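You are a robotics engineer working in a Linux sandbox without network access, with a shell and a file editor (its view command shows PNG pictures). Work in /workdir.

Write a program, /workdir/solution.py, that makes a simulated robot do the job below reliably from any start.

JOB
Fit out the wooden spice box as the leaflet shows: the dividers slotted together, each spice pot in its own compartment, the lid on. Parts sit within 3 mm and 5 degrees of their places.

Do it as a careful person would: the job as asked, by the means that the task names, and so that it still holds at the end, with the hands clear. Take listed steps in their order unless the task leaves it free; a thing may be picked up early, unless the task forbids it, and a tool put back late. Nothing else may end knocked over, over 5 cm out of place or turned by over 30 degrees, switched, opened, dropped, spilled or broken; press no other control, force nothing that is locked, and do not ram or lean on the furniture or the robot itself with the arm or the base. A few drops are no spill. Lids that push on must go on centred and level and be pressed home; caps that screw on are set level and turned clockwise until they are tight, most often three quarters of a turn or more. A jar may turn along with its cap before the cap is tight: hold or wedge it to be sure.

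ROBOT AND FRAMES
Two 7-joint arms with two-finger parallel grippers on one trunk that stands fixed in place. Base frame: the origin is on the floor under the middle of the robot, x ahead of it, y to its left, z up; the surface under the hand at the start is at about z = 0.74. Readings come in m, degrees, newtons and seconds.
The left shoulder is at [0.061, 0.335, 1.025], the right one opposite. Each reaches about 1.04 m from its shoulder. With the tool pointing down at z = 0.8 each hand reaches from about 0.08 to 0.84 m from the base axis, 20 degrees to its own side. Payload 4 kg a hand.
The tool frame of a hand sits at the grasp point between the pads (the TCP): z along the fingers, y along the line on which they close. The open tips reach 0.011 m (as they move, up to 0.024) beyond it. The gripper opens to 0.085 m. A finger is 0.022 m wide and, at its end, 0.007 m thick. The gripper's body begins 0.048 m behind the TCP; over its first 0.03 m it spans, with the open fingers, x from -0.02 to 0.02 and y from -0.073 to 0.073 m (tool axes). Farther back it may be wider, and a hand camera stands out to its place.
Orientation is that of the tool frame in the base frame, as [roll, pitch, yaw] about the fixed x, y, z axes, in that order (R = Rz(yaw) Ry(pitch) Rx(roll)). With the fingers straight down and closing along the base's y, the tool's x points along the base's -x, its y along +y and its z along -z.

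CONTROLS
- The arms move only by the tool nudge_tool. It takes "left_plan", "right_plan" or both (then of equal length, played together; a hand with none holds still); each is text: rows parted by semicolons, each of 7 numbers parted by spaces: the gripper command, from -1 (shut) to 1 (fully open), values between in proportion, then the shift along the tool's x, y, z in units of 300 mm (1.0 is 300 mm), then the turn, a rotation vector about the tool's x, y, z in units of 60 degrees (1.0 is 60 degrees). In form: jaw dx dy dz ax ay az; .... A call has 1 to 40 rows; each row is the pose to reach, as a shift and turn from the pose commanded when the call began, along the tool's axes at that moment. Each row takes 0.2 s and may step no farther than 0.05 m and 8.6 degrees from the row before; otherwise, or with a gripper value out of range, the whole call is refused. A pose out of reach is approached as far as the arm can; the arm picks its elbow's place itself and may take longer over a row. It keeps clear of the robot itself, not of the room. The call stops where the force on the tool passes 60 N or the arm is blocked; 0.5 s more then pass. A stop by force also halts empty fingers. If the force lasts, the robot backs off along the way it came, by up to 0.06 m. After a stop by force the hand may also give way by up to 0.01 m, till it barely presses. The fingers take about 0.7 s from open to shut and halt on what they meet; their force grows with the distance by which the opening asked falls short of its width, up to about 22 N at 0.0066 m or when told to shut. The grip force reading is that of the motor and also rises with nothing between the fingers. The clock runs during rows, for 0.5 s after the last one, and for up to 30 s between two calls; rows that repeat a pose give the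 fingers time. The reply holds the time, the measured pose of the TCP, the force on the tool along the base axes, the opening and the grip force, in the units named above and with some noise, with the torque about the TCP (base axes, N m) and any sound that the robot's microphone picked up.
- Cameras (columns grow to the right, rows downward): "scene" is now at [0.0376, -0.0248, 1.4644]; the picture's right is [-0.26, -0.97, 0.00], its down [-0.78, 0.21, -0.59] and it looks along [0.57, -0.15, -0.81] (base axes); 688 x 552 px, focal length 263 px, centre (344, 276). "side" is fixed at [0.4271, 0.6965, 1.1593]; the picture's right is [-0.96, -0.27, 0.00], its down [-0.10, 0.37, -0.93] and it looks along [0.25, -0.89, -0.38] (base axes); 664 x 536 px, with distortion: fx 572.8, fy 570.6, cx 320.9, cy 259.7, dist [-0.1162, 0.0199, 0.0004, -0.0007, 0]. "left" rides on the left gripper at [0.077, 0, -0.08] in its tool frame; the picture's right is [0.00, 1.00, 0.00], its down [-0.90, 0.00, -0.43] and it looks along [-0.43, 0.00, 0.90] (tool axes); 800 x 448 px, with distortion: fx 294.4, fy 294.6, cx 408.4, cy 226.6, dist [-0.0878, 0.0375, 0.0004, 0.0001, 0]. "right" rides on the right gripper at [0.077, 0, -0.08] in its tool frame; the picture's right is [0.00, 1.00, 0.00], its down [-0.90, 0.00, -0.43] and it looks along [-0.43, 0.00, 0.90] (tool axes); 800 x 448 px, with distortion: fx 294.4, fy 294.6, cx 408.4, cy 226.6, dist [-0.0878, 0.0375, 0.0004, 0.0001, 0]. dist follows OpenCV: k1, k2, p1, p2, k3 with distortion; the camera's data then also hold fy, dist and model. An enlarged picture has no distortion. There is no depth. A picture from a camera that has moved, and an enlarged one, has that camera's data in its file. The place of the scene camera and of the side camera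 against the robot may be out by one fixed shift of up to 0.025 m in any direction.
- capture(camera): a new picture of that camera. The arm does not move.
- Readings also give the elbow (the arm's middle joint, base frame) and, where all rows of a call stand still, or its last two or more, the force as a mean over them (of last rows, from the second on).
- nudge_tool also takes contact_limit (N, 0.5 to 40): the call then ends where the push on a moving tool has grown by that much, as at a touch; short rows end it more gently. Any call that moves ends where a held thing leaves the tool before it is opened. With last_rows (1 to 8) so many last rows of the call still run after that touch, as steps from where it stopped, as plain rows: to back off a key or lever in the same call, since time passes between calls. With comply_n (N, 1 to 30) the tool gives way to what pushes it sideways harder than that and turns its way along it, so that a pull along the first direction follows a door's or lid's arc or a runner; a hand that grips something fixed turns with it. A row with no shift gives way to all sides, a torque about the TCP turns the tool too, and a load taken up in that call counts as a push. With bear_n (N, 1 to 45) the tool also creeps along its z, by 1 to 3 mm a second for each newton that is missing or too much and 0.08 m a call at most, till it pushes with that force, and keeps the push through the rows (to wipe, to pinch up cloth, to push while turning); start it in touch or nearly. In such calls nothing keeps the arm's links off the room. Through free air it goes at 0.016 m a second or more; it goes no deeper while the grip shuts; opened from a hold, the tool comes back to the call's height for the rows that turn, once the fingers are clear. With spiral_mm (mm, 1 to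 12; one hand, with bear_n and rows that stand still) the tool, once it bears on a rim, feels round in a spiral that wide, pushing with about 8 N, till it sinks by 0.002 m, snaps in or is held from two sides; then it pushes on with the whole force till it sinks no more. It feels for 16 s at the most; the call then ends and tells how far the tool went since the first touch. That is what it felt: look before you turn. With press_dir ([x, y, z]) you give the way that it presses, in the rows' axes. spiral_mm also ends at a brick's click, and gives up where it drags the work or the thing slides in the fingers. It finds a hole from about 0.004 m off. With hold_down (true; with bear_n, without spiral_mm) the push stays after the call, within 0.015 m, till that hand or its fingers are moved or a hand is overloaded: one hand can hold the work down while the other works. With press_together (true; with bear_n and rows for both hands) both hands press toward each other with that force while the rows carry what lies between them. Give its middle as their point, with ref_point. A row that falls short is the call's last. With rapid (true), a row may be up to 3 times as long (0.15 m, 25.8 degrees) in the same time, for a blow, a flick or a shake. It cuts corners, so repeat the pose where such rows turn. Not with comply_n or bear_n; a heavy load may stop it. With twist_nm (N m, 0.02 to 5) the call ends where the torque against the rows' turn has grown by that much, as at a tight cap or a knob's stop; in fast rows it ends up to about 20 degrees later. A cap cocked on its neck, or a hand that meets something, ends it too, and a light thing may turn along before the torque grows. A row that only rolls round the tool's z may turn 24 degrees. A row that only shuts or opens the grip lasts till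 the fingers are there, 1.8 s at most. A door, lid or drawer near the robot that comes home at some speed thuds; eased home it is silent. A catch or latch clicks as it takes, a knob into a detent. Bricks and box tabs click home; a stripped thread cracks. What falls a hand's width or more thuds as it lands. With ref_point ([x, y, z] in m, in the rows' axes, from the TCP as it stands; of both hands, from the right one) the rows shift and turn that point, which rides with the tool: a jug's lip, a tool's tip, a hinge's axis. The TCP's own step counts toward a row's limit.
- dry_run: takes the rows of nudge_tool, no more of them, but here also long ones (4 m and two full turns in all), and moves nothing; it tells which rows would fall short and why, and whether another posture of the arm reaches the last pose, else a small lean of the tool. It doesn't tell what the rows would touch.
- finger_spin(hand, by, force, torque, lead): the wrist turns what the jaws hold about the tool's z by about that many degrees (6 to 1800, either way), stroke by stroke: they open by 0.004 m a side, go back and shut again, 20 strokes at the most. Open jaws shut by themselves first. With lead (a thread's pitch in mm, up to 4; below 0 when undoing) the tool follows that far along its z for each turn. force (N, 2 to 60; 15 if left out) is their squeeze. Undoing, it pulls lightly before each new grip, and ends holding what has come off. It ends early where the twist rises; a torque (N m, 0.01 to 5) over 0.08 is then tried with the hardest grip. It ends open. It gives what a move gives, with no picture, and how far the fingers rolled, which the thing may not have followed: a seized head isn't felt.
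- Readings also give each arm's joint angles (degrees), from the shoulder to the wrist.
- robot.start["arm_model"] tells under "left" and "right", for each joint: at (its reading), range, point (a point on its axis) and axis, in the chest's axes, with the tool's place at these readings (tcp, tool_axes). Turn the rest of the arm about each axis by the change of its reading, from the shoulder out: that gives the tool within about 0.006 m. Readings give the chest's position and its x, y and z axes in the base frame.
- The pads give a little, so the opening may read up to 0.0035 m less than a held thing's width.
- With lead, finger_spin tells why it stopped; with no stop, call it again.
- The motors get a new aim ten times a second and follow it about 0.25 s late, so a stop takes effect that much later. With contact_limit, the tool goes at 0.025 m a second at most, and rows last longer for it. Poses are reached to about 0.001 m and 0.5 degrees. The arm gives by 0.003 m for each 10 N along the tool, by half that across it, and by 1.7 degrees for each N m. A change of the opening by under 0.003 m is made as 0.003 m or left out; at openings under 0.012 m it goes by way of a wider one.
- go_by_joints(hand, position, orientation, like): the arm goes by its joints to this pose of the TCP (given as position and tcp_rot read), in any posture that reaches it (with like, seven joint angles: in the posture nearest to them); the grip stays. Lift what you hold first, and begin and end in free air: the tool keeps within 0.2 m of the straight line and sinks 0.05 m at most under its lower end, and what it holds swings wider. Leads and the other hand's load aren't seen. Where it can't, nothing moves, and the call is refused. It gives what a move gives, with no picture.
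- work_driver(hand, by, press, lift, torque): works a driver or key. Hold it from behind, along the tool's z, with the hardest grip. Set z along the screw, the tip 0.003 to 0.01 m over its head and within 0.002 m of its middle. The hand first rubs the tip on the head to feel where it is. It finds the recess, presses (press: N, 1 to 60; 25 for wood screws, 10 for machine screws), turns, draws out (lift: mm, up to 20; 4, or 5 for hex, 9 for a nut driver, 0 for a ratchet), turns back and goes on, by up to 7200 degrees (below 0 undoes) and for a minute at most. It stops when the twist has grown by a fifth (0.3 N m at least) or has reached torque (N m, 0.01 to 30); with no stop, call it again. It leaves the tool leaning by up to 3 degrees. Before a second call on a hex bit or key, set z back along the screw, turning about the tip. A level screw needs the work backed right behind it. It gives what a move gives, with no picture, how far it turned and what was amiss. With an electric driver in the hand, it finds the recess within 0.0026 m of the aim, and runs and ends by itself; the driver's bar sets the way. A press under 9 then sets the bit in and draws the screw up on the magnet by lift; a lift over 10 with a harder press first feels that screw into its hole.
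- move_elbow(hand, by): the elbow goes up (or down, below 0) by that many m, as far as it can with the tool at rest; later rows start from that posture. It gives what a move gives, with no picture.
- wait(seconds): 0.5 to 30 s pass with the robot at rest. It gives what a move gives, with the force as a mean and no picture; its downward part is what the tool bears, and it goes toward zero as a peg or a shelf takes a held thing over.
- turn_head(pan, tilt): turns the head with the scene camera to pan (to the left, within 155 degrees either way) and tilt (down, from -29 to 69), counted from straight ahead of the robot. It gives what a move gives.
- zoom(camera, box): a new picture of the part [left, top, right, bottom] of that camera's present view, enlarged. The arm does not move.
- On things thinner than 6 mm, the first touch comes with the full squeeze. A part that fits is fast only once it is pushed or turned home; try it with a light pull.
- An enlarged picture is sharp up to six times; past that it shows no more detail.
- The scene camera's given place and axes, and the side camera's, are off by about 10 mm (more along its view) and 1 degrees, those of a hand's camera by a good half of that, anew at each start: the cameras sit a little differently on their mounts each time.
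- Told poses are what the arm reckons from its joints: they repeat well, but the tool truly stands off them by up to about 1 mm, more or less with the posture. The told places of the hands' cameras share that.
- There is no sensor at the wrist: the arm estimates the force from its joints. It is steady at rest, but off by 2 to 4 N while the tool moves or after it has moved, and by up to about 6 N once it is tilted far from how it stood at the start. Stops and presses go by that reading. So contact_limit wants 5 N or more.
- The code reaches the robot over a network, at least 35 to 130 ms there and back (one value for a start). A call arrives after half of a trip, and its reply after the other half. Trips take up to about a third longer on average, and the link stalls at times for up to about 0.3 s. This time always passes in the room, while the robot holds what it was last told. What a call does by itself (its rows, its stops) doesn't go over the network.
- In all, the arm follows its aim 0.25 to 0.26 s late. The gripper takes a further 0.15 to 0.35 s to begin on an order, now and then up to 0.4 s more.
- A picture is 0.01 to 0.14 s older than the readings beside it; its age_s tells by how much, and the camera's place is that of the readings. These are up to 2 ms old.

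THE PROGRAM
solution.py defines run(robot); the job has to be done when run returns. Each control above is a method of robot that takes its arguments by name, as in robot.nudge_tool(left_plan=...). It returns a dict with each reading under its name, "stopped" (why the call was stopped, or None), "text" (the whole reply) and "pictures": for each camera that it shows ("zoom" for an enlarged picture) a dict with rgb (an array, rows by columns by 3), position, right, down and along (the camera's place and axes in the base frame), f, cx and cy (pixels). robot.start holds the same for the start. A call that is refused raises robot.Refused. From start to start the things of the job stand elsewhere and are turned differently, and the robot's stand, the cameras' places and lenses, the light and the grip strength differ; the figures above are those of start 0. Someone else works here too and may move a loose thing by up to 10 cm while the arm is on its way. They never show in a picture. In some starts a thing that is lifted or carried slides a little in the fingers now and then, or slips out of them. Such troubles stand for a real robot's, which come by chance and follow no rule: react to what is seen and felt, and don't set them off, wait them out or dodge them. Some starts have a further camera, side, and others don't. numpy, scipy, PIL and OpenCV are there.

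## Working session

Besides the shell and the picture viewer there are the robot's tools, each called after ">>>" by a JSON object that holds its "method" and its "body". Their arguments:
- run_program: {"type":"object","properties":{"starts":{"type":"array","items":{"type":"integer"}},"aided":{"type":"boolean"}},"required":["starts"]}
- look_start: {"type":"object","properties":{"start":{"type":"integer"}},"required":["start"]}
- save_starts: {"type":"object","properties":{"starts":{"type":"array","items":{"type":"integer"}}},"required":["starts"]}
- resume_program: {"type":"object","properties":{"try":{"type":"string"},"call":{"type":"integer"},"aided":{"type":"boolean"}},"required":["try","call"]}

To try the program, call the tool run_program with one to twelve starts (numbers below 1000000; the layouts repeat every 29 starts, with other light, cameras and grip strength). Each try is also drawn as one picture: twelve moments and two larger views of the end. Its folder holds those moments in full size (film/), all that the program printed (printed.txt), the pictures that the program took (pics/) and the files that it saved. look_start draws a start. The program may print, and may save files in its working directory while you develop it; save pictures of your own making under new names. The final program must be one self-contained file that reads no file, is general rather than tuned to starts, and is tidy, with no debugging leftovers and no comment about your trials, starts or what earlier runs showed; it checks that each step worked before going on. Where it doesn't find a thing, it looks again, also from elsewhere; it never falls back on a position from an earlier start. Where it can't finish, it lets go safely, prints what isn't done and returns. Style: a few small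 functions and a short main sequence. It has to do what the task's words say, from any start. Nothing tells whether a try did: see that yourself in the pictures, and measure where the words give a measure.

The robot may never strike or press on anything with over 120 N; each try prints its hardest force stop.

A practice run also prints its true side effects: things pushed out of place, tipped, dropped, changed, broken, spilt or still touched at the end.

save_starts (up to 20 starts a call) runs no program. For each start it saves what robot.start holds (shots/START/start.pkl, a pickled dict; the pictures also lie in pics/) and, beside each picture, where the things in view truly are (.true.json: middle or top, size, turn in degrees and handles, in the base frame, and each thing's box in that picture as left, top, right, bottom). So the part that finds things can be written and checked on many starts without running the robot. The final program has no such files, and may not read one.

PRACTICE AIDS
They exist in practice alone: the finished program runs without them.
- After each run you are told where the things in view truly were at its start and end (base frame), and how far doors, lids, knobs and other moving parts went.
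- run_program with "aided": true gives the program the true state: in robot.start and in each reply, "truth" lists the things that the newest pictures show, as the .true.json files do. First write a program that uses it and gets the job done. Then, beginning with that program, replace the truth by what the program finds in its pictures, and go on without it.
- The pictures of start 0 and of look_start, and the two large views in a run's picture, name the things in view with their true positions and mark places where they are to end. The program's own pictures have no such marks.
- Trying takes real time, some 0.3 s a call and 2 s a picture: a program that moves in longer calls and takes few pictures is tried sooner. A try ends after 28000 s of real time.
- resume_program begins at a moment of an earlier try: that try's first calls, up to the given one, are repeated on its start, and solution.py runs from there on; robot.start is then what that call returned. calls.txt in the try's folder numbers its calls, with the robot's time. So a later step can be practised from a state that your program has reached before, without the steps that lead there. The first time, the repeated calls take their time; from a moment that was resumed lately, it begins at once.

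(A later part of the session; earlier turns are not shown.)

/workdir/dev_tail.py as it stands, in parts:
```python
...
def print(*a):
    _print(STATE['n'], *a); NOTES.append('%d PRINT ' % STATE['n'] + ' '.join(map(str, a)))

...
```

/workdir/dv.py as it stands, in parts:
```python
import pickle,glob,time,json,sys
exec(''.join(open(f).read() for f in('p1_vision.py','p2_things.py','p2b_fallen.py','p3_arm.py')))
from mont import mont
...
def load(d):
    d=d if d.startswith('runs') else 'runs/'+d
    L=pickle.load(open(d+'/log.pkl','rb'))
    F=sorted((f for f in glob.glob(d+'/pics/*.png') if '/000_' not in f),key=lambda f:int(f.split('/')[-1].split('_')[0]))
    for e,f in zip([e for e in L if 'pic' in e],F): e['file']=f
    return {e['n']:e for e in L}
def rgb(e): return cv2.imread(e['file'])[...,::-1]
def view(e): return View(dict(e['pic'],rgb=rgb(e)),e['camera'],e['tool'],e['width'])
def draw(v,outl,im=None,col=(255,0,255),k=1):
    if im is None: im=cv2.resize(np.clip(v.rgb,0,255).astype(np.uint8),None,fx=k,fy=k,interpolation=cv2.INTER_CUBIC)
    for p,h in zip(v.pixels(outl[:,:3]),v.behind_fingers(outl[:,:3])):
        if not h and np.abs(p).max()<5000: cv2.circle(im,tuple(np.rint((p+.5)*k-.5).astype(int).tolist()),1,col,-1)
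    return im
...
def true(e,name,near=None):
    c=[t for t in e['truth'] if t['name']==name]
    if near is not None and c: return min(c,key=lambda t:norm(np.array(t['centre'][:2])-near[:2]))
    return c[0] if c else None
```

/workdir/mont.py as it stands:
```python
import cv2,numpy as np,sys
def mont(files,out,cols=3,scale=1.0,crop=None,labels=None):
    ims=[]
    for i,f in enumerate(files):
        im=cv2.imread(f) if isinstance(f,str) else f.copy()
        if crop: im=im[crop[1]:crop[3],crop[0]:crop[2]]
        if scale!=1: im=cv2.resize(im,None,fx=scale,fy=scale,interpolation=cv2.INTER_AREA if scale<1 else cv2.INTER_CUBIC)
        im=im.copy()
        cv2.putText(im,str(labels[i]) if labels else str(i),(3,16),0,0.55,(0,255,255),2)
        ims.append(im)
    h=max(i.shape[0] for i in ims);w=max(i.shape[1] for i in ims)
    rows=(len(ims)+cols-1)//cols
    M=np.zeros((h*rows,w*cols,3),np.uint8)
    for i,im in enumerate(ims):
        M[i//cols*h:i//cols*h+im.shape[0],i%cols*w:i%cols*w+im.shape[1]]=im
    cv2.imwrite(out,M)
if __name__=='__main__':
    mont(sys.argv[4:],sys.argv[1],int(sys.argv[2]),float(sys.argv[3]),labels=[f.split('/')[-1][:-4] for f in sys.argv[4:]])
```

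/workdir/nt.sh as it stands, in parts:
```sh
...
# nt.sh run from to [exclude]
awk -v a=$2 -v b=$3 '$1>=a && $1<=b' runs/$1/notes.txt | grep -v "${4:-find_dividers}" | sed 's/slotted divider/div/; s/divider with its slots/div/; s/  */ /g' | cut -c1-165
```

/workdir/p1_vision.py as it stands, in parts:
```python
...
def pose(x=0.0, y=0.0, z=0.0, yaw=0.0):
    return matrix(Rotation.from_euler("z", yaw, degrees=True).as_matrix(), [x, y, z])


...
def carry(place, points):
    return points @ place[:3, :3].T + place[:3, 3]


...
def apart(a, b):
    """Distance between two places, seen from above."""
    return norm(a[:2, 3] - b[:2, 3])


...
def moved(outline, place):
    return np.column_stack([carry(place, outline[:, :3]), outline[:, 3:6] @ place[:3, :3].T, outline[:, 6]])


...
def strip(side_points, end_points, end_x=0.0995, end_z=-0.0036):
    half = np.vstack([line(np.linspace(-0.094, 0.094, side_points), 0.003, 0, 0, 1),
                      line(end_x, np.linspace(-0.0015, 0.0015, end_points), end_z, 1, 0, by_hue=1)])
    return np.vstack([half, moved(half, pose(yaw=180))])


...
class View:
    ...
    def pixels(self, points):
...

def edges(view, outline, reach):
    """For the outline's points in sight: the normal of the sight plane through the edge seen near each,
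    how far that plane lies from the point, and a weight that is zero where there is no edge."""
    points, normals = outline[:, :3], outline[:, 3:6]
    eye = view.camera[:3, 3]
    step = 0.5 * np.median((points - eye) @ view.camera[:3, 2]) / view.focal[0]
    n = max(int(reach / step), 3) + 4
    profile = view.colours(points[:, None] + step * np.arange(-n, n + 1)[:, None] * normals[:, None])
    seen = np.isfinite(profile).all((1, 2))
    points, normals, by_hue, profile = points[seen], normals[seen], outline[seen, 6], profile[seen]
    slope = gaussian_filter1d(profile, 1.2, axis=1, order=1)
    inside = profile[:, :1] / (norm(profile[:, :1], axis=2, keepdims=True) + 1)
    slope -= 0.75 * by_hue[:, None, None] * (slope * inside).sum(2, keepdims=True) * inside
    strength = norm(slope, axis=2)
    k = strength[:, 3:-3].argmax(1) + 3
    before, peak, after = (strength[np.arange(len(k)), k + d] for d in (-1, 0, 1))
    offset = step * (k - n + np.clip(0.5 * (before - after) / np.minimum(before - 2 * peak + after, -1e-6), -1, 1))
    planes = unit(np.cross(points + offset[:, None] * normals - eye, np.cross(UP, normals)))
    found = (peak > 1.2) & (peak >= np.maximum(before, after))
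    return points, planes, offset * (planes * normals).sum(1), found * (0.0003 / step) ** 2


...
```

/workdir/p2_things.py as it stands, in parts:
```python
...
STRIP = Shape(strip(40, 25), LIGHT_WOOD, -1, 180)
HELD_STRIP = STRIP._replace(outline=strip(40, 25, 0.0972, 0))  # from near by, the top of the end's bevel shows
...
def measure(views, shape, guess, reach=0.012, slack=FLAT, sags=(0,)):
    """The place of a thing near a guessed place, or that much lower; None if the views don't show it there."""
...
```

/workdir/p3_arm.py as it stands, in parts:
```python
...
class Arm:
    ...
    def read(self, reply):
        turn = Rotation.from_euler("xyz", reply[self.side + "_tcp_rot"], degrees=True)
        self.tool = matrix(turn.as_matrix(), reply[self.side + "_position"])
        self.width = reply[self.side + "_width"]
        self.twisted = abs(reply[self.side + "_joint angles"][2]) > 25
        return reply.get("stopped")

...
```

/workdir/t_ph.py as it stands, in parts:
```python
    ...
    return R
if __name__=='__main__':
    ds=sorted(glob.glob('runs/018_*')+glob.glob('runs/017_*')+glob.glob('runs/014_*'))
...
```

```bash
cd /workdir && for r in 022_start14 022_start17 022_start21 022_start22 022_start16; do echo == $r; grep -E "INJECT|fallen|set down|STOP" runs/$r/notes.txt | sed 's/  */ /g; s/(right hand)//; s/; the commanded.*//' | cut -c1-170 | head -13; done; echo; grep -E "hold |trouble|DONE div|entry|entered" runs/022_start14/notes.txt | awk '$1<480' | grep -v " m " | sed 's/  */ /g; s/slotted divider/div/' | cut -c1-140 | tail -48
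```

```text
== 022_start14
609 INJECT row 9/11 at [0.651 0.044 0.888]
645 t846 fallen salt [ 0.6641 -0.0274 0.7826] y0.0 0.46 58.75 [ 0.664 -0.02 0.78 0.04 -0.889 0.456] 0.30 ~salt pot d[0.1 0.6] y-162.0 t59 z0.827
653 t864 grip fallen [ 0.6644 -0.0497 0.8316] y-90.4 0.01 0.00 [0.0004 0.0003 0.0199] ~salt pot d[ 0.4 -21.7] y-162.0 t59 z0.827
661 t885 grip fallen [ 0.667 -0.021 0.8075] y-90.3 0.05 0.05 [0.0028 0.0004 0.013 ] ~salt pot d[3. 7.] y-162.0 t59 z0.827
666 t900 set down [ 0.6189 -0.3228 0.7787] y-0.5 ~mace pot d[77.9 46.2] y-127.0 t0 z0.791
692 STOP stopped in row 5 : the held thing left the tool
726 INJECT row 5/7 at [ 0.656 -0.022 0.886]
762 t1034 fallen mustard [ 0.599 -0.0155 0.7773] y0.0 0.41 127.20 [ 0.598 -0.022 0.78 -0.096 0.767 -0.635] 0.31 ~mustard pot d[-0. 0.5] y-15.0 t126 z0.821
767 t1048 grip fallen [ 0.598 -0.0165 0.8334] y95.0 0.05 0.00 [-0.0014 0.0045 0.0364] ~mustard pot d[-1. -0.5] y-15.0 t126 z0.821
802 t1100 fallen mustard [ 0.5998 -0.0143 0.7763] y0.0 0.41 129.91 [ 0.599 -0.02 0.781 0.025 0.764 -0.645] 0.29 ~mustard pot d[0.8 0.7] y-24.0 t129 z0.82
808 t1115 grip fallen [ 0.5991 -0.0181 0.8333] y89.6 0.05 0.00 [-0.0007 0.0016 0.037 ] ~mustard pot d[ 0.1 -3.1] y-24.0 t129 z0.82
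843 t1166 fallen mustard [ 0.6004 -0.0149 0.779 ] y0.0 0.41 124.82 [ 0.6 -0.021 0.782 0.025 0.826 -0.563] 0.31 ~mustard pot d[0.4 0.1] y-24.0 t130 z0.82
853 t1190 grip fallen [ 0.5995 -0.0183 0.8334] y91.3 0.05 0.00 [-0.001 0.0024 0.0349] ~mustard pot d[-0.5 -3.3] y-24.0 t130 z0.82
== 022_start17
204 INJECT row 1/11 at [ 0.7 -0.231 0.887]
240 t324 fallen chilli [ 0.7006 -0.3695 0.7601] y0.0 0.46 144.83 [ 0.697 -0.375 0.772 0.213 0.566 -0.797] 0.39 ~chilli pot d[-1.4 1.5] y88.0 t144 z0.803
246 t340 grip fallen [ 0.6998 -0.3732 0.7814] y71.8 0.05 0.05 [0.0004 0.0001 0.0001] ~chilli pot d[-2.2 -2.2] y88.0 t144 z0.803
249 STOP stopped in row 9 : the arm was blocked (upper arm on something outside)
250 STOP stopped in row 1 : the arm was blocked (upper arm on something outside)
285 t403 fallen chilli [ 0.6363 -0.4439 0.7632] y0.0 0.32 89.38 [ 0.625 -0.442 0.766 0.995 -0.073 -0.068] 0.32 ~chilli pot d[-1.7 0.1] y-91.0 t90 z0.8
286 STOP stopped in row 5 : the arm was blocked (upper arm on something outside)
318 t452 fallen chilli [ 0.6359 -0.4439 0.7638] y0.0 0.31 90.10 [ 0.626 -0.442 0.767 0.996 -0.053 -0.075] 0.36 ~chilli pot d[-2.1 0.1] y-91.0 t90 z0.8
322 STOP stopped in row 3 : the force on the tool passed its limit at 60 N (the readings are from after the stop)
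355 t506 fallen chilli [ 0.6362 -0.4435 0.7641] y0.0 0.31 89.69 [ 0.625 -0.442 0.768 0.994 -0.003 -0.112] 0.33 ~chilli pot d[-1.8 0.5] y-91.0 t90 z0.8
359 STOP stopped in row 3 : the arm was blocked (hand on something outside)
392 t563 fallen chilli [ 0.6364 -0.4433 0.7639] y0.0 0.31 89.57 [ 0.628 -0.443 0.765 1. -0.023 -0.001] 0.32 ~chilli pot d[-1.6 0.7] y-91.0 t90 z0.8
396 STOP stopped in row 3 : the arm was blocked (hand on something outside)
== 022_start21
403 INJECT row 4/6 at [ 0.685 -0.03 0.888]
439 t589 fallen salt [ 0.6878 -0.0244 0.787 ] y0.0 0.41 78.60 [ 0.692 -0.031 0.786 -0.463 0.869 0.177] 0.30 ~salt pot d[ 0.8 -2.4] y32.0 t78 z0.826
447 t609 grip fallen [ 0.6916 -0.0331 0.8233] y26.9 0.04 0.04 [ 0.0017 -0.0022 0.0012] ~spice box d[ 1.6 -3.1] y-90.0 t0 z0.808
452 t620 set down [ 0.6124 -0.4033 0.7912] y0.1 ~mustard pot d[ -57.6 -104.3] y37.0 t0 z0.791
486 t670 fallen salt [ 0.6354 -0.3929 0.7669] y0.0 0.28 55.64 [ 0.638 -0.399 0.765 -0.16 0.987 0.023] 0.34 ~salt pot d[-1.6 -2.9] y10.0 t90 z0.802
492 t688 grip fallen [ 0.6136 -0.3882 0.7974] y168.9 0.01 0.00 [-0.0001 0.0004 0.0004] ~salt pot d[-23.4 1.8] y10.0 t90 z0.802
502 t714 grip fallen [ 0.6406 -0.3937 0.7785] y168.7 0.05 0.06 [-0.0004 0.0003 0.0001] ~salt pot d[ 3.6 -3.7] y10.0 t90 z0.802
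539 t772 fallen salt [ 0.6508 -0.3904 0.7667] y0.0 0.33 87.61 [ 0.655 -0.398 0.766 -0.438 0.899 0. ] 0.41 ~salt pot d[-0.2 -1.4] y26.0 t90 z0.802
543 STOP stopped in row 2 : the arm was blocked (upper arm on something outside)
578 t835 fallen salt [ 0.6507 -0.3863 0.772 ] y0.0 0.27 49.65 [ 0.653 -0.397 0.767 -0.419 0.906 0.058] 0.38 ~salt pot d[-0.3 2.7] y26.0 t90 z0.802
586 t850 grip fallen [ 0.6703 -0.3746 0.8109] y30.8 0.01 0.00 [0.0018 0.0011 0.007 ] ~salt pot d[19.3 14.4] y26.0 t90 z0.802
596 t869 grip fallen [ 0.6457 -0.3894 0.7834] y30.5 0.05 0.05 [-0.0004 -0.0004 0.0004] ~salt pot d[-5.3 -0.4] y26.0 t90 z0.802
601 t881 set down [ 0.6279 -0.4003 0.7786] y-0.1 ~salt pot d[-23.1 -11.3] y26.0 t90 z0.802
== 022_start22
224 INJECT row 1/5 at [ 0.742 -0.047 0.886]
277 INJECT row 6/8 at [0.668 0.08 0.887]
313 t437 fallen cardamom [0.6754 0.0835 0.78 ] y0.0 0.40 73.59 [0.675 0.078 0.779 0.022 0.941 0.339] 0.27 ~cardamom pot d[-0.6 -1.5] y-169.0 t73 z0.823
321 t459 grip fallen [0.6741 0.106 0.8322] y86.9 0.01 0.00 [-0.0001 -0.0002 0.0289] ~cardamom pot d[-1.9 21. ] y-169.0 t73 z0.823
329 STOP stopped in row 3 : the held thing left the tool
330 STOP stopped in row 3 : the held thing left the tool
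365 t533 fallen cardamom [0.6819 0.0806 0.7733] y0.0 0.22 129.69 [ 0.683 0.075 0.778 -0.021 0.998 -0.059] 0.25 ~cardamom pot d[-0.1 -4.4] y-176.0 t90 z0.812
370 t554 grip fallen [0.6777 0.0851 0.795 ] y-90.0 0.05 0.07 [-0.0014 0.0007 0.002 ] ~cardamom pot d[-4.3 0.1] y-176.0 t90 z0.812
405 t611 fallen cardamom [0.6829 0.0803 0.7674] y0.0 0.22 129.92 [ 0.684 0.075 0.778 -0.746 -0.027 0.666] 0.20 ~cardamom pot d[-0.1 -4.7] y-177.0 t90 z0.812
412 t634 grip fallen [0.6787 0.085 0.795 ] y-91.0 0.05 0.07 [-0.0014 0.001 0.0079] ~cardamom pot d[-4.3 0. ] y-177.0 t90 z0.812
447 t689 fallen cardamom [0.6836 0.0853 0.7744] y0.0 0.33 89.64 [ 0.688 0.088 0.776 -0.077 0.123 -0.989] 0.20 ~cardamom pot d[-0.4 -0.7] y-178.0 t90 z0.812
456 t713 grip fallen [0.6797 0.0729 0.8127] y2.0 0.04 0.04 [ 0.001 -0.0019 0.0024] ~cardamom pot d[ -4.3 -13.1] y-178.0 t90 z0.812
461 t726 set down [ 0.6118 -0.3566 0.7904] y-0.8 ~mustard pot d[ 70.8 -59.6] y-150.0 t0 z0.791
== 022_start16
212 INJECT row 6/10 at [ 0.651 -0.03 0.887]
252 t355 fallen chilli [ 0.5221 -0.0965 0.7776] y0.0 0.31 111.92 [ 0.529 -0.097 0.782 -0.904 0.084 -0.419] 0.26 ~chilli pot d[ 0.1 -0.5] y89.0 t112 z0.815
259 t374 grip fallen [ 0.5286 -0.0962 0.8249] y174.0 0.05 0.00 [0. 0.0009 0.0292] ~chilli pot d[ 6.6 -0.2] y89.0 t112 z0.815
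294 t429 fallen chilli [ 0.5212 -0.0948 0.775 ] y0.0 0.29 90.29 [ 0.529 -0.097 0.777 -0.994 0.097 -0.048] 0.23 ~chilli pot d[0.2 0.2] y85.0 t90 z0.806
303 t448 grip fallen [ 0.5284 -0.0954 0.8111] y84.8 0.04 0.04 [ 0.0002 -0. -0.0004] ~chilli pot d[ 7.4 -0.4] y85.0 t90 z0.806
308 t460 set down [ 0.6131 -0.3804 0.7895] y-0.2 ~salt pot d[ 30.1 -97.4] y123.0 t0 z0.791
344 t514 fallen chilli [ 0.652 -0.3734 0.7657] y0.0 0.35 88.37 [ 0.653 -0.38 0.768 -0.006 1. -0.001] 0.37 ~chilli pot d[-0. -0.4] y0.0 t90 z0.803
350 t531 grip fallen [ 0.6518 -0.3491 0.7833] y90.4 0.01 0.01 [0. 0.0003 0.0004] ~chilli pot d[-0.2 23.9] y0.0 t90 z0.803
355 t544 set down [ 0.6504 -0.3808 0.8022] y-0.1 ~chilli pot d[-1.6 -7.8] y0.0 t90 z0.803
381 STOP stopped in row 5 : the held thing left the tool
436 INJECT row 4/13 at [ 0.537 -0.156 0.886]
462 STOP stopped in row 4 : the held thing left the tool

214 t274 entered [0.6609 0.0783 0.8376] y0.6 [-0.4 0.1 12.2 0. 1.7 2.6] ~div d[-2.1 1.3] y0.0 t180 z0.861
216 t274 hold [0.6637 0.0784 0.8376] y0.5 [ 2.54 0.22 0. -0. 0. -2.12] ~div d[2.7 0.4] y0.0 t180 z0.838
216 t274 trouble it slid in the fingers [0.6558 0.0791 0.84 ] y0.5 ~div d[-5.2 1.1] y0.0 t180 z0.838
240 t305 hold [0.5149 0.3041 0.7894] y-55.7 [-0.11 -0.65 0. -0. 0. 0.82] ~div d[-1.1 1.1] y-56.0 t179 z0.789
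244 t310 hold [0.6621 0.0786 0.8606] y0.5 [ 0.06 0.3 -0. 0. -0. -4.18] ~div d[0.1 0.6] y0.0 t179 z0.86
246 t312 entry [0.6609 0.0788 0.8491] y0.7 [-0.2 0.5 23.7 -0. -1.7 3.3] ~div d[-1.1 1.8] y0.0 t179 z0.86
247 t314 entered [0.6608 0.0785 0.8365] y0.7 [-0.3 0.2 11.1 -0. -1.7 3.3] ~div d[-1.2 1.5] y0.0 t179 z0.86
249 t314 hold [0.6634 0.079 0.8369] y0.5 [ 2.7 0.25 -0. 0. -0. -3.39] ~div d[2.4 1. ] y0.0 t179 z0.837
249 t314 trouble it slid in the fingers [0.6558 0.0792 0.839 ] y0.4 ~div d[-5.2 1.2] y0.0 t179 z0.837
273 t348 hold [0.5153 0.3044 0.789 ] y-55.8 [-0.19 -0.9 0. 0. -0. 0.66] ~div d[-1.7 1.4] y-56.0 t179 z0.789
277 t353 hold [0.6618 0.0785 0.8613] y0.6 [-0.02 0.08 0. 0. 0. -0.22] ~div d[-0.2 0.5] y0.0 t180 z0.861
282 t359 entry [0.6612 0.0786 0.8494] y0.7 [-0.1 0.3 24.2 -1.6 1.7 4.6] ~div d[-0.8 0.6] y0.0 t180 z0.861
283 t360 entered [0.6615 0.0787 0.8367] y0.7 [ 0.2 0.4 11.5 -1.6 1.7 4.6] ~div d[-0.5 0.7] y0.0 t180 z0.861
285 t360 hold [0.6641 0.0787 0.8368] y0.5 [ 2.66 0.16 -0. 0. 0. -2.37] ~div d[2.1 0.7] y0.0 t180 z0.837
285 t360 trouble it slid in the fingers [0.6567 0.0794 0.8396] y0.5 ~div d[-5.3 1.4] y0.0 t180 z0.837
306 t388 hold [0.515 0.305 0.7889] y-55.8 [-0.08 -0.67 0. 0.01 0.01 1.86] ~div d[-1. 1.] y-56.0 t179 z0.789
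310 t393 hold [0.6595 0.078 0.8618] y0.7 [-1.97 0.1 0. 0. 0. 0.49] ~div d[-2.5 1. ] y0.0 t180 z0.858
310 t393 trouble it slid in the fingers [0.6566 0.0788 0.8647] y0.6 ~div d[-5.4 1.8] y0.0 t180 z0.858
336 t429 hold [0.5151 0.3042 0.7892] y-55.9 [-0.14 -0.65 -0. -0. 0. 1.71] ~div d[-0.9 1.2] y-56.0 t180 z0.789
340 t434 hold [0.6621 0.0787 0.8608] y0.9 [-0.09 0.07 -0. -0. -0. 0.3 ] ~div d[0.1 0.7] y1.0 t180 z0.861
343 t437 entry [0.6617 0.0779 0.8492] y0.3 [ 0.5 -0.4 24. 1.6 -3.5 -3.1] ~div d[-0.3 -0.1] y1.0 t180 z0.861
344 t439 entered [0.6618 0.0774 0.837 ] y0.3 [ 0.6 -0.9 11.8 1.6 -3.5 -3.1] ~div d[-0.2 -0.6] y1.0 t180 z0.861
346 t439 hold [0.6637 0.0777 0.8371] y0.1 [ 1.83 0.23 0. -0. 0. -3.74] ~div d[1.7 0.7] y0.0 t180 z0.837
346 t439 trouble it slid in the fingers [0.6567 0.0781 0.84 ] y0.2 ~div d[-5.3 1.1] y0.0 t180 z0.837
370 t469 hold [0.5147 0.3032 0.7888] y-55.8 [-0.23 -1.09 -0. 0. -0. 0.16] ~div d[-1.3 1.2] y-56.0 t179 z0.789
374 t474 hold [0.6607 0.078 0.8598] y0.6 [-0.05 0.07 0. 0. -0. 0.79] ~div d[-0.3 1. ] y0.0 t179 z0.86
376 t476 entry [0.6611 0.0789 0.849 ] y0.5 [-0.1 0.5 24. 3.1 1.7 1.2] ~div d[0.1 1.9] y0.0 t179 z0.86
377 t478 entered [0.6615 0.0795 0.8371] y0.6 [ 0.3 1.1 12.1 3.1 1.7 2.9] ~div d[0.5 2.5] y0.0 t179 z0.86
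379 t478 hold [0.6642 0.0793 0.837 ] y0.5 [ 2.59 0.12 0. -0. -0. -0.83] ~div d[2.2 0.3] y0.0 t179 z0.837
379 t478 trouble it slid in the fingers [0.6565 0.0802 0.8405] y0.4 ~div d[-5.5 1.2] y0.0 t179 z0.837
401 t510 hold [0.5149 0.3037 0.7893] y-55.9 [ 0.1 -0.98 0. -0. -0. -0.99] ~div d[-1.1 1.7] y-56.0 t179 z0.789
405 t515 hold [0.6629 0.0789 0.8603] y0.6 [-0.06 0.11 -0. 0. 0. 0.14] ~div d[-0.1 0.9] y0.0 t179 z0.86
409 t519 entry [0.6614 0.0787 0.8497] y0.6 [ 0.1 0.5 24.5 1.6 -1.7 2.9] ~div d[-1.6 0.7] y0.0 t179 z0.86
410 t520 entered [0.6616 0.0778 0.837 ] y0.6 [ 0.3 -0.4 11.8 1.6 -1.7 2.9] ~div d[-1.4 -0.2] y0.0 t179 z0.86
412 t520 hold [0.6639 0.0779 0.8372] y0.5 [ 2.34 0.17 -0. 0. -0. -2.07] ~div d[1.9 0.9] y0.0 t179 z0.838
412 t520 trouble it slid in the fingers [0.6569 0.0785 0.8403] y0.4 ~div d[-5.1 1.5] y0.0 t179 z0.838
431 t545 hold [0.515 0.303 0.7895] y-55.8 [-0.18 -0.8 -0. -0.01 -0.01 5.19] ~div d[-1. 1.] y-56.0 t179 z0.789
435 t550 hold [0.6626 0.0785 0.8611] y0.7 [-0.04 0.09 -0. -0. -0. 1.01] ~div d[-0.4 0.5] y0.0 t179 z0.861
439 t554 entry [0.6608 0.0785 0.8491] y0.6 [-0.3 -0. 23.9 -4.7 -3.5 2.9] ~div d[-2.2 0.5] y0.0 t179 z0.861
440 t556 entered [0.6611 0.0785 0.8374] y0.6 [-0. -0. 12.2 -4.7 -3.5 2.9] ~div d[-1.9 0.5] y0.0 t179 z0.861
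442 t556 hold [0.6629 0.0786 0.8374] y0.5 [ 2.06 0.14 -0. -0. 0. -2.27] ~div d[1.9 0.6] y0.0 t180 z0.837
442 t556 trouble it slid in the fingers [0.6561 0.0792 0.8408] y0.5 ~div d[-4.9 1.2] y0.0 t180 z0.837
463 t587 hold [0.5158 0.3033 0.789 ] y-55.9 [-0.38 -0.95 0. -0. -0. -0.02] ~div d[-1.2 1.3] y-56.0 t180 z0.789
467 t592 hold [0.6609 0.0781 0.8616] y0.3 [ 0.08 0.32 0. -0. -0. -7.33] ~div d[-0.1 1.1] y0.0 t180 z0.862
471 t596 entry [0.6611 0.0782 0.8495] y0.6 [-0.3 -0.2 24.4 -4.7 3.5 2.8] ~div d[0.1 1.2] y0.0 t180 z0.862
472 t598 entered [0.6611 0.0786 0.8373] y0.6 [-0.3 0.2 12.2 -4.7 3.5 2.8] ~div d[0.1 1.6] y0.0 t180 z0.862
474 t598 hold [0.6611 0.0786 0.8375] y0.6 [ 0.02 0.04 0. 0. -0. -0.95] ~div d[0.1 0.6] y0.0 t179 z0.838
477 t602 hold [0.6616 0.0782 0.7872] y0.6 [-0.06 -0.02 0. -0. -0. -0.37] ~div d[-0.4 1.2] y0.0 t180 z0.787
```

```bash
cd /workdir && cat > t_false.py <<'E'
exec(open('dv.py').read())
import collections
rows=[]
for d in sorted(glob.glob('runs/014_*')+glob.glob('runs/018_*')+glob.glob('runs/022_*')):
    L=load(d); prev=None
    for n,e in L.items():
        for m in e.get('measures',[]):
            if m['shape']!='HELD_STRIP': continue
            play=m['a'][0]-0.002
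            g=m['guess']; t=true(e,'slotted divider',g[:3,3])
            if t is None: continue
            tx=(inv(g)@pose(*t['centre']))[0,3]*1000
            ox=np.nan if m['out'] is None else (inv(g)@m['out'])[0,3]*1000
            alarm=m['out'] is None or apart(m['out'],g)>play
            rows.append((d[5:],n,round(play*1000,1),len(m['views']),round(tx,1),round(ox,2),alarm,t['tilt'],m['views']))
pickle.dump(rows,open('held.pkl','wb'))
for p in (3.0,0.6,1.3,2.0):
    r=[x for x in rows if x[2]==p]; err=np.array([x[5]-x[4] for x in r])
    print('play',p,'n',len(r),'alarms',sum(x[6] for x in r),'err pct',np.nanpercentile(err,[0,1,5,50,95,99,100]).round(2))
for x in rows:
    if x[6]: print(*x[:8])
E
python3 t_false.py
```

```text
play 3.0 n 194 alarms 0 err pct [-2.26 -2.19 -1.58 -0.03  1.24  1.7   2.18]
play 0.6 n 194 alarms 33 err pct [-3.28 -2.47 -1.82 -0.02  2.25  3.8   4.16]
play 1.3 n 162 alarms 21 err pct [-1.59 -1.32 -1.13  0.08  2.39  2.83  2.95]
play 2.0 n 144 alarms 0 err pct [-2.8  -1.91 -1.2  -0.02  1.16  1.63  2.  ]
014_start0 52 0.6 2 -0.2 -3.48 True 1
014_start0 114 1.3 2 -0.4 2.37 True 0
014_start16 52 0.6 2 0.8 2.55 True 0
014_start17 80 0.6 2 0.6 -0.63 True 0
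014_start20 153 1.3 2 -0.2 -1.32 True 180
014_start21 110 0.6 2 -1.7 2.46 True 180
014_start21 140 0.6 2 -1.3 2.31 True 180
014_start8 141 0.6 2 0.2 0.83 True 180
018_start0 85 1.3 2 -0.5 2.05 True 1
018_start0 121 1.3 2 -0.5 2.29 True 0
018_start0 151 1.3 2 -0.5 2.45 True 0
018_start0 240 0.6 2 0.1 -1.73 True 180
018_start10 55 0.6 2 0.0 -2.32 True 0
018_start10 140 0.6 2 0.3 -1.85 True 180
018_start10 167 0.6 2 0.8 -1.72 True 180
018_start10 190 0.6 2 0.4 2.26 True 180
018_start10 215 0.6 2 0.0 -1.97 True 180
018_start10 239 0.6 2 0.4 -1.57 True 180
018_start10 262 0.6 2 0.3 -1.49 True 180
018_start11 118 1.3 2 0.0 2.57 True 180
018_start11 151 1.3 2 0.1 1.69 True 180
018_start11 184 1.3 2 0.3 1.7 True 180
018_start11 217 1.3 2 1.1 2.23 True 178
018_start2 50 0.6 2 1.7 1.92 True 0
018_start2 75 0.6 2 2.6 2.04 True 0
018_start2 99 0.6 2 2.4 1.72 True 0
018_start5 61 0.6 2 -0.4 -2.44 True 1
018_start5 150 1.3 2 -0.3 1.39 True 178
018_start8 109 0.6 2 0.4 3.35 True 179
018_start8 169 0.6 2 0.9 0.8 True 180
018_start9 49 0.6 2 -1.3 -1.39 True 0
018_start9 72 0.6 2 -1.2 -1.17 True 0
018_start9 130 0.6 2 -1.4 -1.31 True 0
022_start14 153 1.3 2 0.4 2.89 True 180
022_start14 183 1.3 2 0.3 1.85 True 180
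022_start14 216 1.3 2 -0.1 2.54 True 180
022_start14 249 1.3 2 0.3 2.7 True 179
022_start14 285 1.3 2 0.6 2.66 True 180
022_start14 310 0.6 2 0.5 -1.97 True 180
022_start14 346 1.3 2 0.1 1.83 True 180
022_start14 379 1.3 2 0.4 2.59 True 179
022_start14 412 1.3 2 0.4 2.34 True 179
022_start14 442 1.3 2 0.1 2.06 True 180
022_start15 115 0.6 2 -0.2 2.58 True 180
022_start15 139 0.6 2 -0.9 2.79 True 180
022_start15 166 0.6 2 -0.4 2.55 True 180
022_start15 194 0.6 2 -0.7 3.09 True 180
022_start19 56 1.3 2 0.2 3.09 True 0
022_start20 115 0.6 2 -0.3 -2.14 True 180
022_start21 119 0.6 2 -0.7 2.27 True 180
022_start21 144 0.6 2 -0.9 2.36 True 179
022_start21 170 0.6 2 -0.9 1.06 True 180
022_start21 228 0.6 2 -1.3 2.62 True 180
022_start23 155 1.3 2 0.0 1.58 True 178
```

```bash
cd /workdir && cat > t_false2.py <<'E'
exec(open('dv.py').read())
rows=pickle.load(open('held.pkl','rb'))
sel=[('022_start14',249),('022_start14',310),('022_start15',115),('022_start21',119),('018_start10',140),('018_start0',85),('018_start2',75),('014_start0',52)]
ims=[]
for d,n in sel:
    L=load(d)
    ms=[(k,m) for k,e in L.items() for m in e.get('measures',[]) if m['shape']=='HELD_STRIP' and k<=n]
    first=[x for x in ms if abs(x[1]['a'][0]-0.005)<1e-6][-1]
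    for k,m in (first,ms[-1]):
        e=L[m['views'][-1]]; v=view(e); im=np.ascontiguousarray(rgb(e))
        for pl,c in ((m['guess'],(0,255,0)),(m['out'],(255,0,255))):
            draw(v,moved(strip(200,9,0.0972,0),pl),im,c)
        c=v.pixels(carry(m['guess'],np.array([[0.0972,0,0],[-0.0972,0,0]]))); c=c[np.argmin(norm(c-[400,224],axis=1))].astype(int)
        im=cv2.copyMakeBorder(im,200,200,200,200,0)[c[1]+200-110:c[1]+200+110,c[0]+200-90:c[0]+200+90]
        im=cv2.resize(im,None,fx=2,fy=2,interpolation=cv2.INTER_CUBIC)
        cv2.putText(im,f'{d} {k}',(3,15),0,.5,(255,255,0),1)
        ims.append(im[...,::-1])
mont(ims,'v/a.png',4,1)
E
python3 t_false2.py
```

```text
(no output)
```

View /workdir/v/a.png

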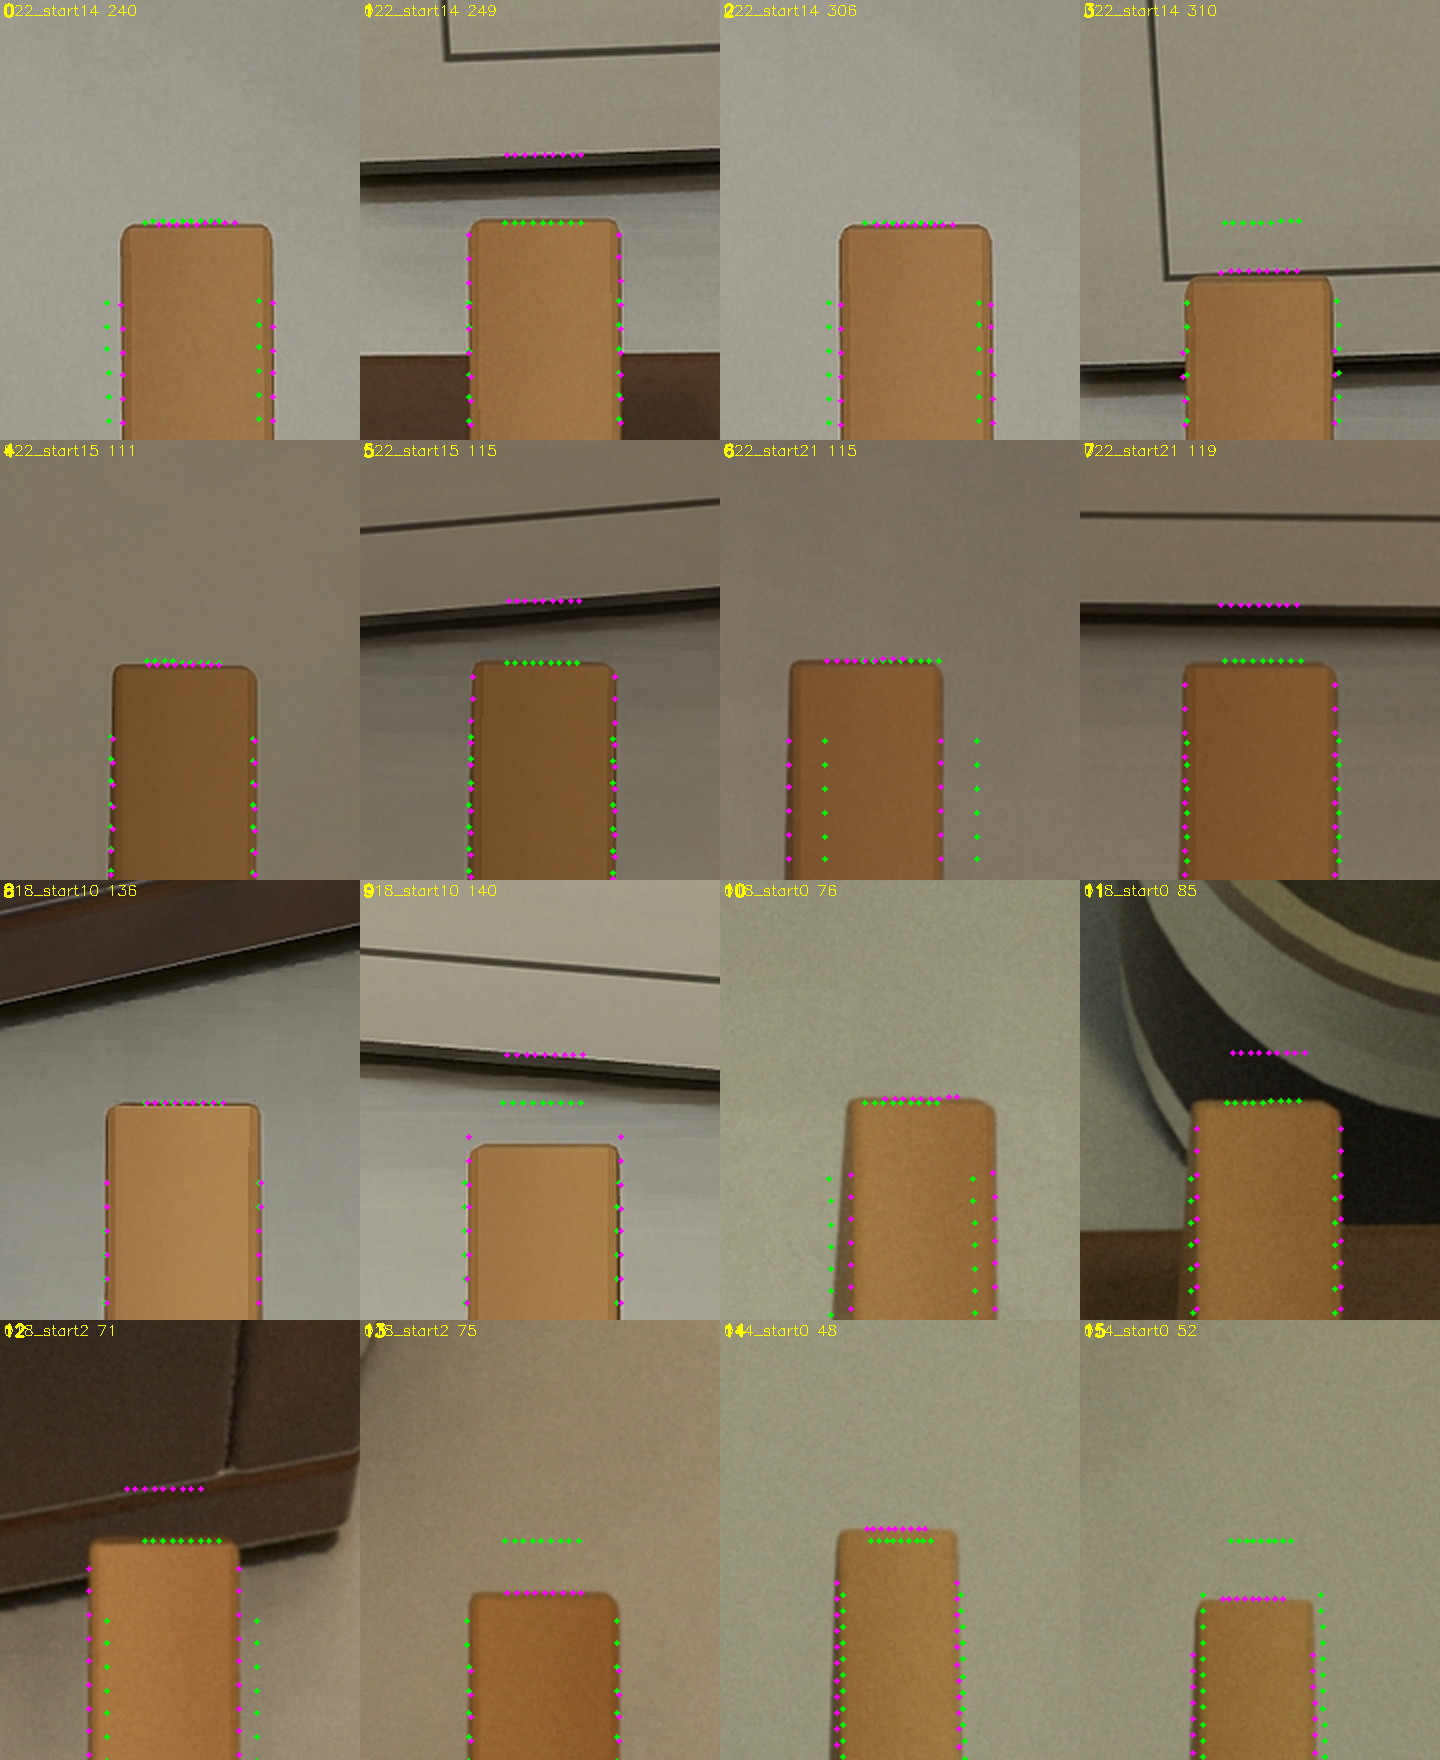

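```bash
cd /workdir && cp p1_vision.py p1_prev.py && python3 - <<'E'
s=open('p1_vision.py').read()
a=s.index('    inside = profile[:, :1] /'); b=s.index('    offset = step * (k - n')
s=s[:a]+'''    bright = norm(profile[:, :1], axis=2, keepdims=True) + 1
    inside, ends = profile[:, :1] / bright, by_hue[:, None, None]
    slope -= 0.75 * ends * (slope * inside).sum(2, keepdims=True) * inside
    strength = norm(slope, axis=2)
    passed = np.maximum.accumulate(norm(ends * np.cumsum(slope, 1) / bright, axis=2), 1)[:, :-6]
    peaks = strength[:, 3:-3] * (strength[:, 3:-3] >= np.maximum(strength[:, 2:-4], strength[:, 4:-2]))
    k = (peaks / (1 + (passed / 0.08) ** 4)).argmax(1) + 3
    before, peak, after = (strength[np.arange(len(k)), k + d] for d in (-1, 0, 1))
'''+s[b:]
open('p1_new.py','w').write(s)
E
cat > t_held.py <<'E'
import sys
exec(open('dv.py').read())
src=open(sys.argv[1]).read(); exec(src[src.index('def edges'):])
from multiprocessing import Pool
def job(d):
    cv2.setNumThreads(1)
    L=load(d); rows=[]; hold=None
    for n,e in L.items():
        for m in e.get('measures',[]):
            if m['shape']=='STRIP' and len(m['views'])>1:
                o=measure([view(L[k]) for k in m['views']],STRIP,m['guess'],*m['a'])
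                t=true(e,'slotted divider',m['guess'][:3,3])
                rows.append((d[5:],n,-1,np.nan if o is None else -(inv(o)@pose(*t['centre']))[0,3]*1000,np.nan if o is None or m['out'] is None else (inv(m['out'])@o)[0,3]*1000,np.nan if o is None else o[2,3]))
            if m['shape']!='HELD_STRIP': continue
            play=round((m['a'][0]-0.002)*1000,1); vs=[view(L[k]) for k in m['views']]
            g=m['guess'] if play==3 else vs[0].tool@hold
            o=measure(vs,HELD_STRIP,g,*m['a'])
            if play==3: hold=inv(vs[0].tool)@(g if o is None else o)
            rows.append((d[5:],n,play,np.nan if o is None else (inv(g)@o)[0,3]*1000,np.nan if m['out'] is None else (inv(m['guess'])@m['out'])[0,3]*1000,np.nan if o is None else (inv(g)@o)[1,3]*1000))
    return rows
if __name__=='__main__':
    rows=sum(Pool(2).map(job,sorted(glob.glob('runs/014_*')+glob.glob('runs/018_*')+glob.glob('runs/022_*'))),[])
    pickle.dump(rows,open('held_%s.pkl'%sys.argv[1][:-3],'wb'))
    for p in (-1,3.0,0.6,1.3,2.0):
        r=[x for x in rows if x[2]==p]; v=np.array([x[3] for x in r])
        print('play',p,'n',len(r),'none',np.isnan(v).sum(),'pct',np.nanpercentile(v,[0,1,5,25,50,75,95,99,100]).round(2))
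    for x in rows:
        if (x[2]==-1 and not abs(x[4])<0.3) or (x[2]==3 and not abs(x[3])<0.9) or (0<x[2]<3 and not abs(x[3])<0.4): print(x[0],x[1],x[2],np.round(x[3:],2))
E
time python3 t_held.py p1_new.py
```

```text
multiprocessing.pool.RemoteTraceback: 
"""
Traceback (most recent call last):
  File "/workdir/t_held.py", line 13, in job
    rows.append((d[5:],n,-1,np.nan if o is None else -(inv(o)@pose(*t['centre']))[0,3]*1000,np.nan if o is None or m['out'] is None else (inv(m['out'])@o)[0,3]*1000,np.nan if o is None else o[2,3]))
                                                                    ~^^^^^^^^^^
TypeError: 'NoneType' object is not subscriptable
"""

The above exception was the direct cause of the following exception:

Traceback (most recent call last):
  File "/workdir/t_held.py", line 22, in <module>
    rows=sum(Pool(2).map(job,sorted(glob.glob('runs/014_*')+glob.glob('runs/018_*')+glob.glob('runs/022_*'))),[])
             ~~~~~~~~~~~^^^^^^^^^^^^^^^^^^^^^^^^^^^^^^^^^^^^^^^^^^^^^^^^^^^^^^^^^^^^^^^^^^^^^^^^^^^^^^^^^^^^^
TypeError: 'NoneType' object is not subscriptable

real	0m43.098s
user	1m22.274s
sys	0m1.031s
```

```bash
cd /workdir && sed -i "s/t=true(e,'slotted divider',m\['guess'\]\[:3,3\])/t=true(e,'slotted divider',m['guess'][:3,3]) or true(L[m['views'][0]],'slotted divider',m['guess'][:3,3])/" t_held.py && time python3 t_held.py p1_new.py
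```

```text
multiprocessing.pool.RemoteTraceback: 
"""
Traceback (most recent call last):
  File "/workdir/t_held.py", line 13, in job
    rows.append((d[5:],n,-1,np.nan if o is None else -(inv(o)@pose(*t['centre']))[0,3]*1000,np.nan if o is None or m['out'] is None else (inv(m['out'])@o)[0,3]*1000,np.nan if o is None else o[2,3]))
                                                                    ~^^^^^^^^^^
TypeError: 'NoneType' object is not subscriptable
"""

The above exception was the direct cause of the following exception:

Traceback (most recent call last):
  File "/workdir/t_held.py", line 22, in <module>
    rows=sum(Pool(2).map(job,sorted(glob.glob('runs/014_*')+glob.glob('runs/018_*')+glob.glob('runs/022_*'))),[])
             ~~~~~~~~~~~^^^^^^^^^^^^^^^^^^^^^^^^^^^^^^^^^^^^^^^^^^^^^^^^^^^^^^^^^^^^^^^^^^^^^^^^^^^^^^^^^^^^^
TypeError: 'NoneType' object is not subscriptable

real	0m43.503s
user	1m24.028s
sys	0m1.086s
```

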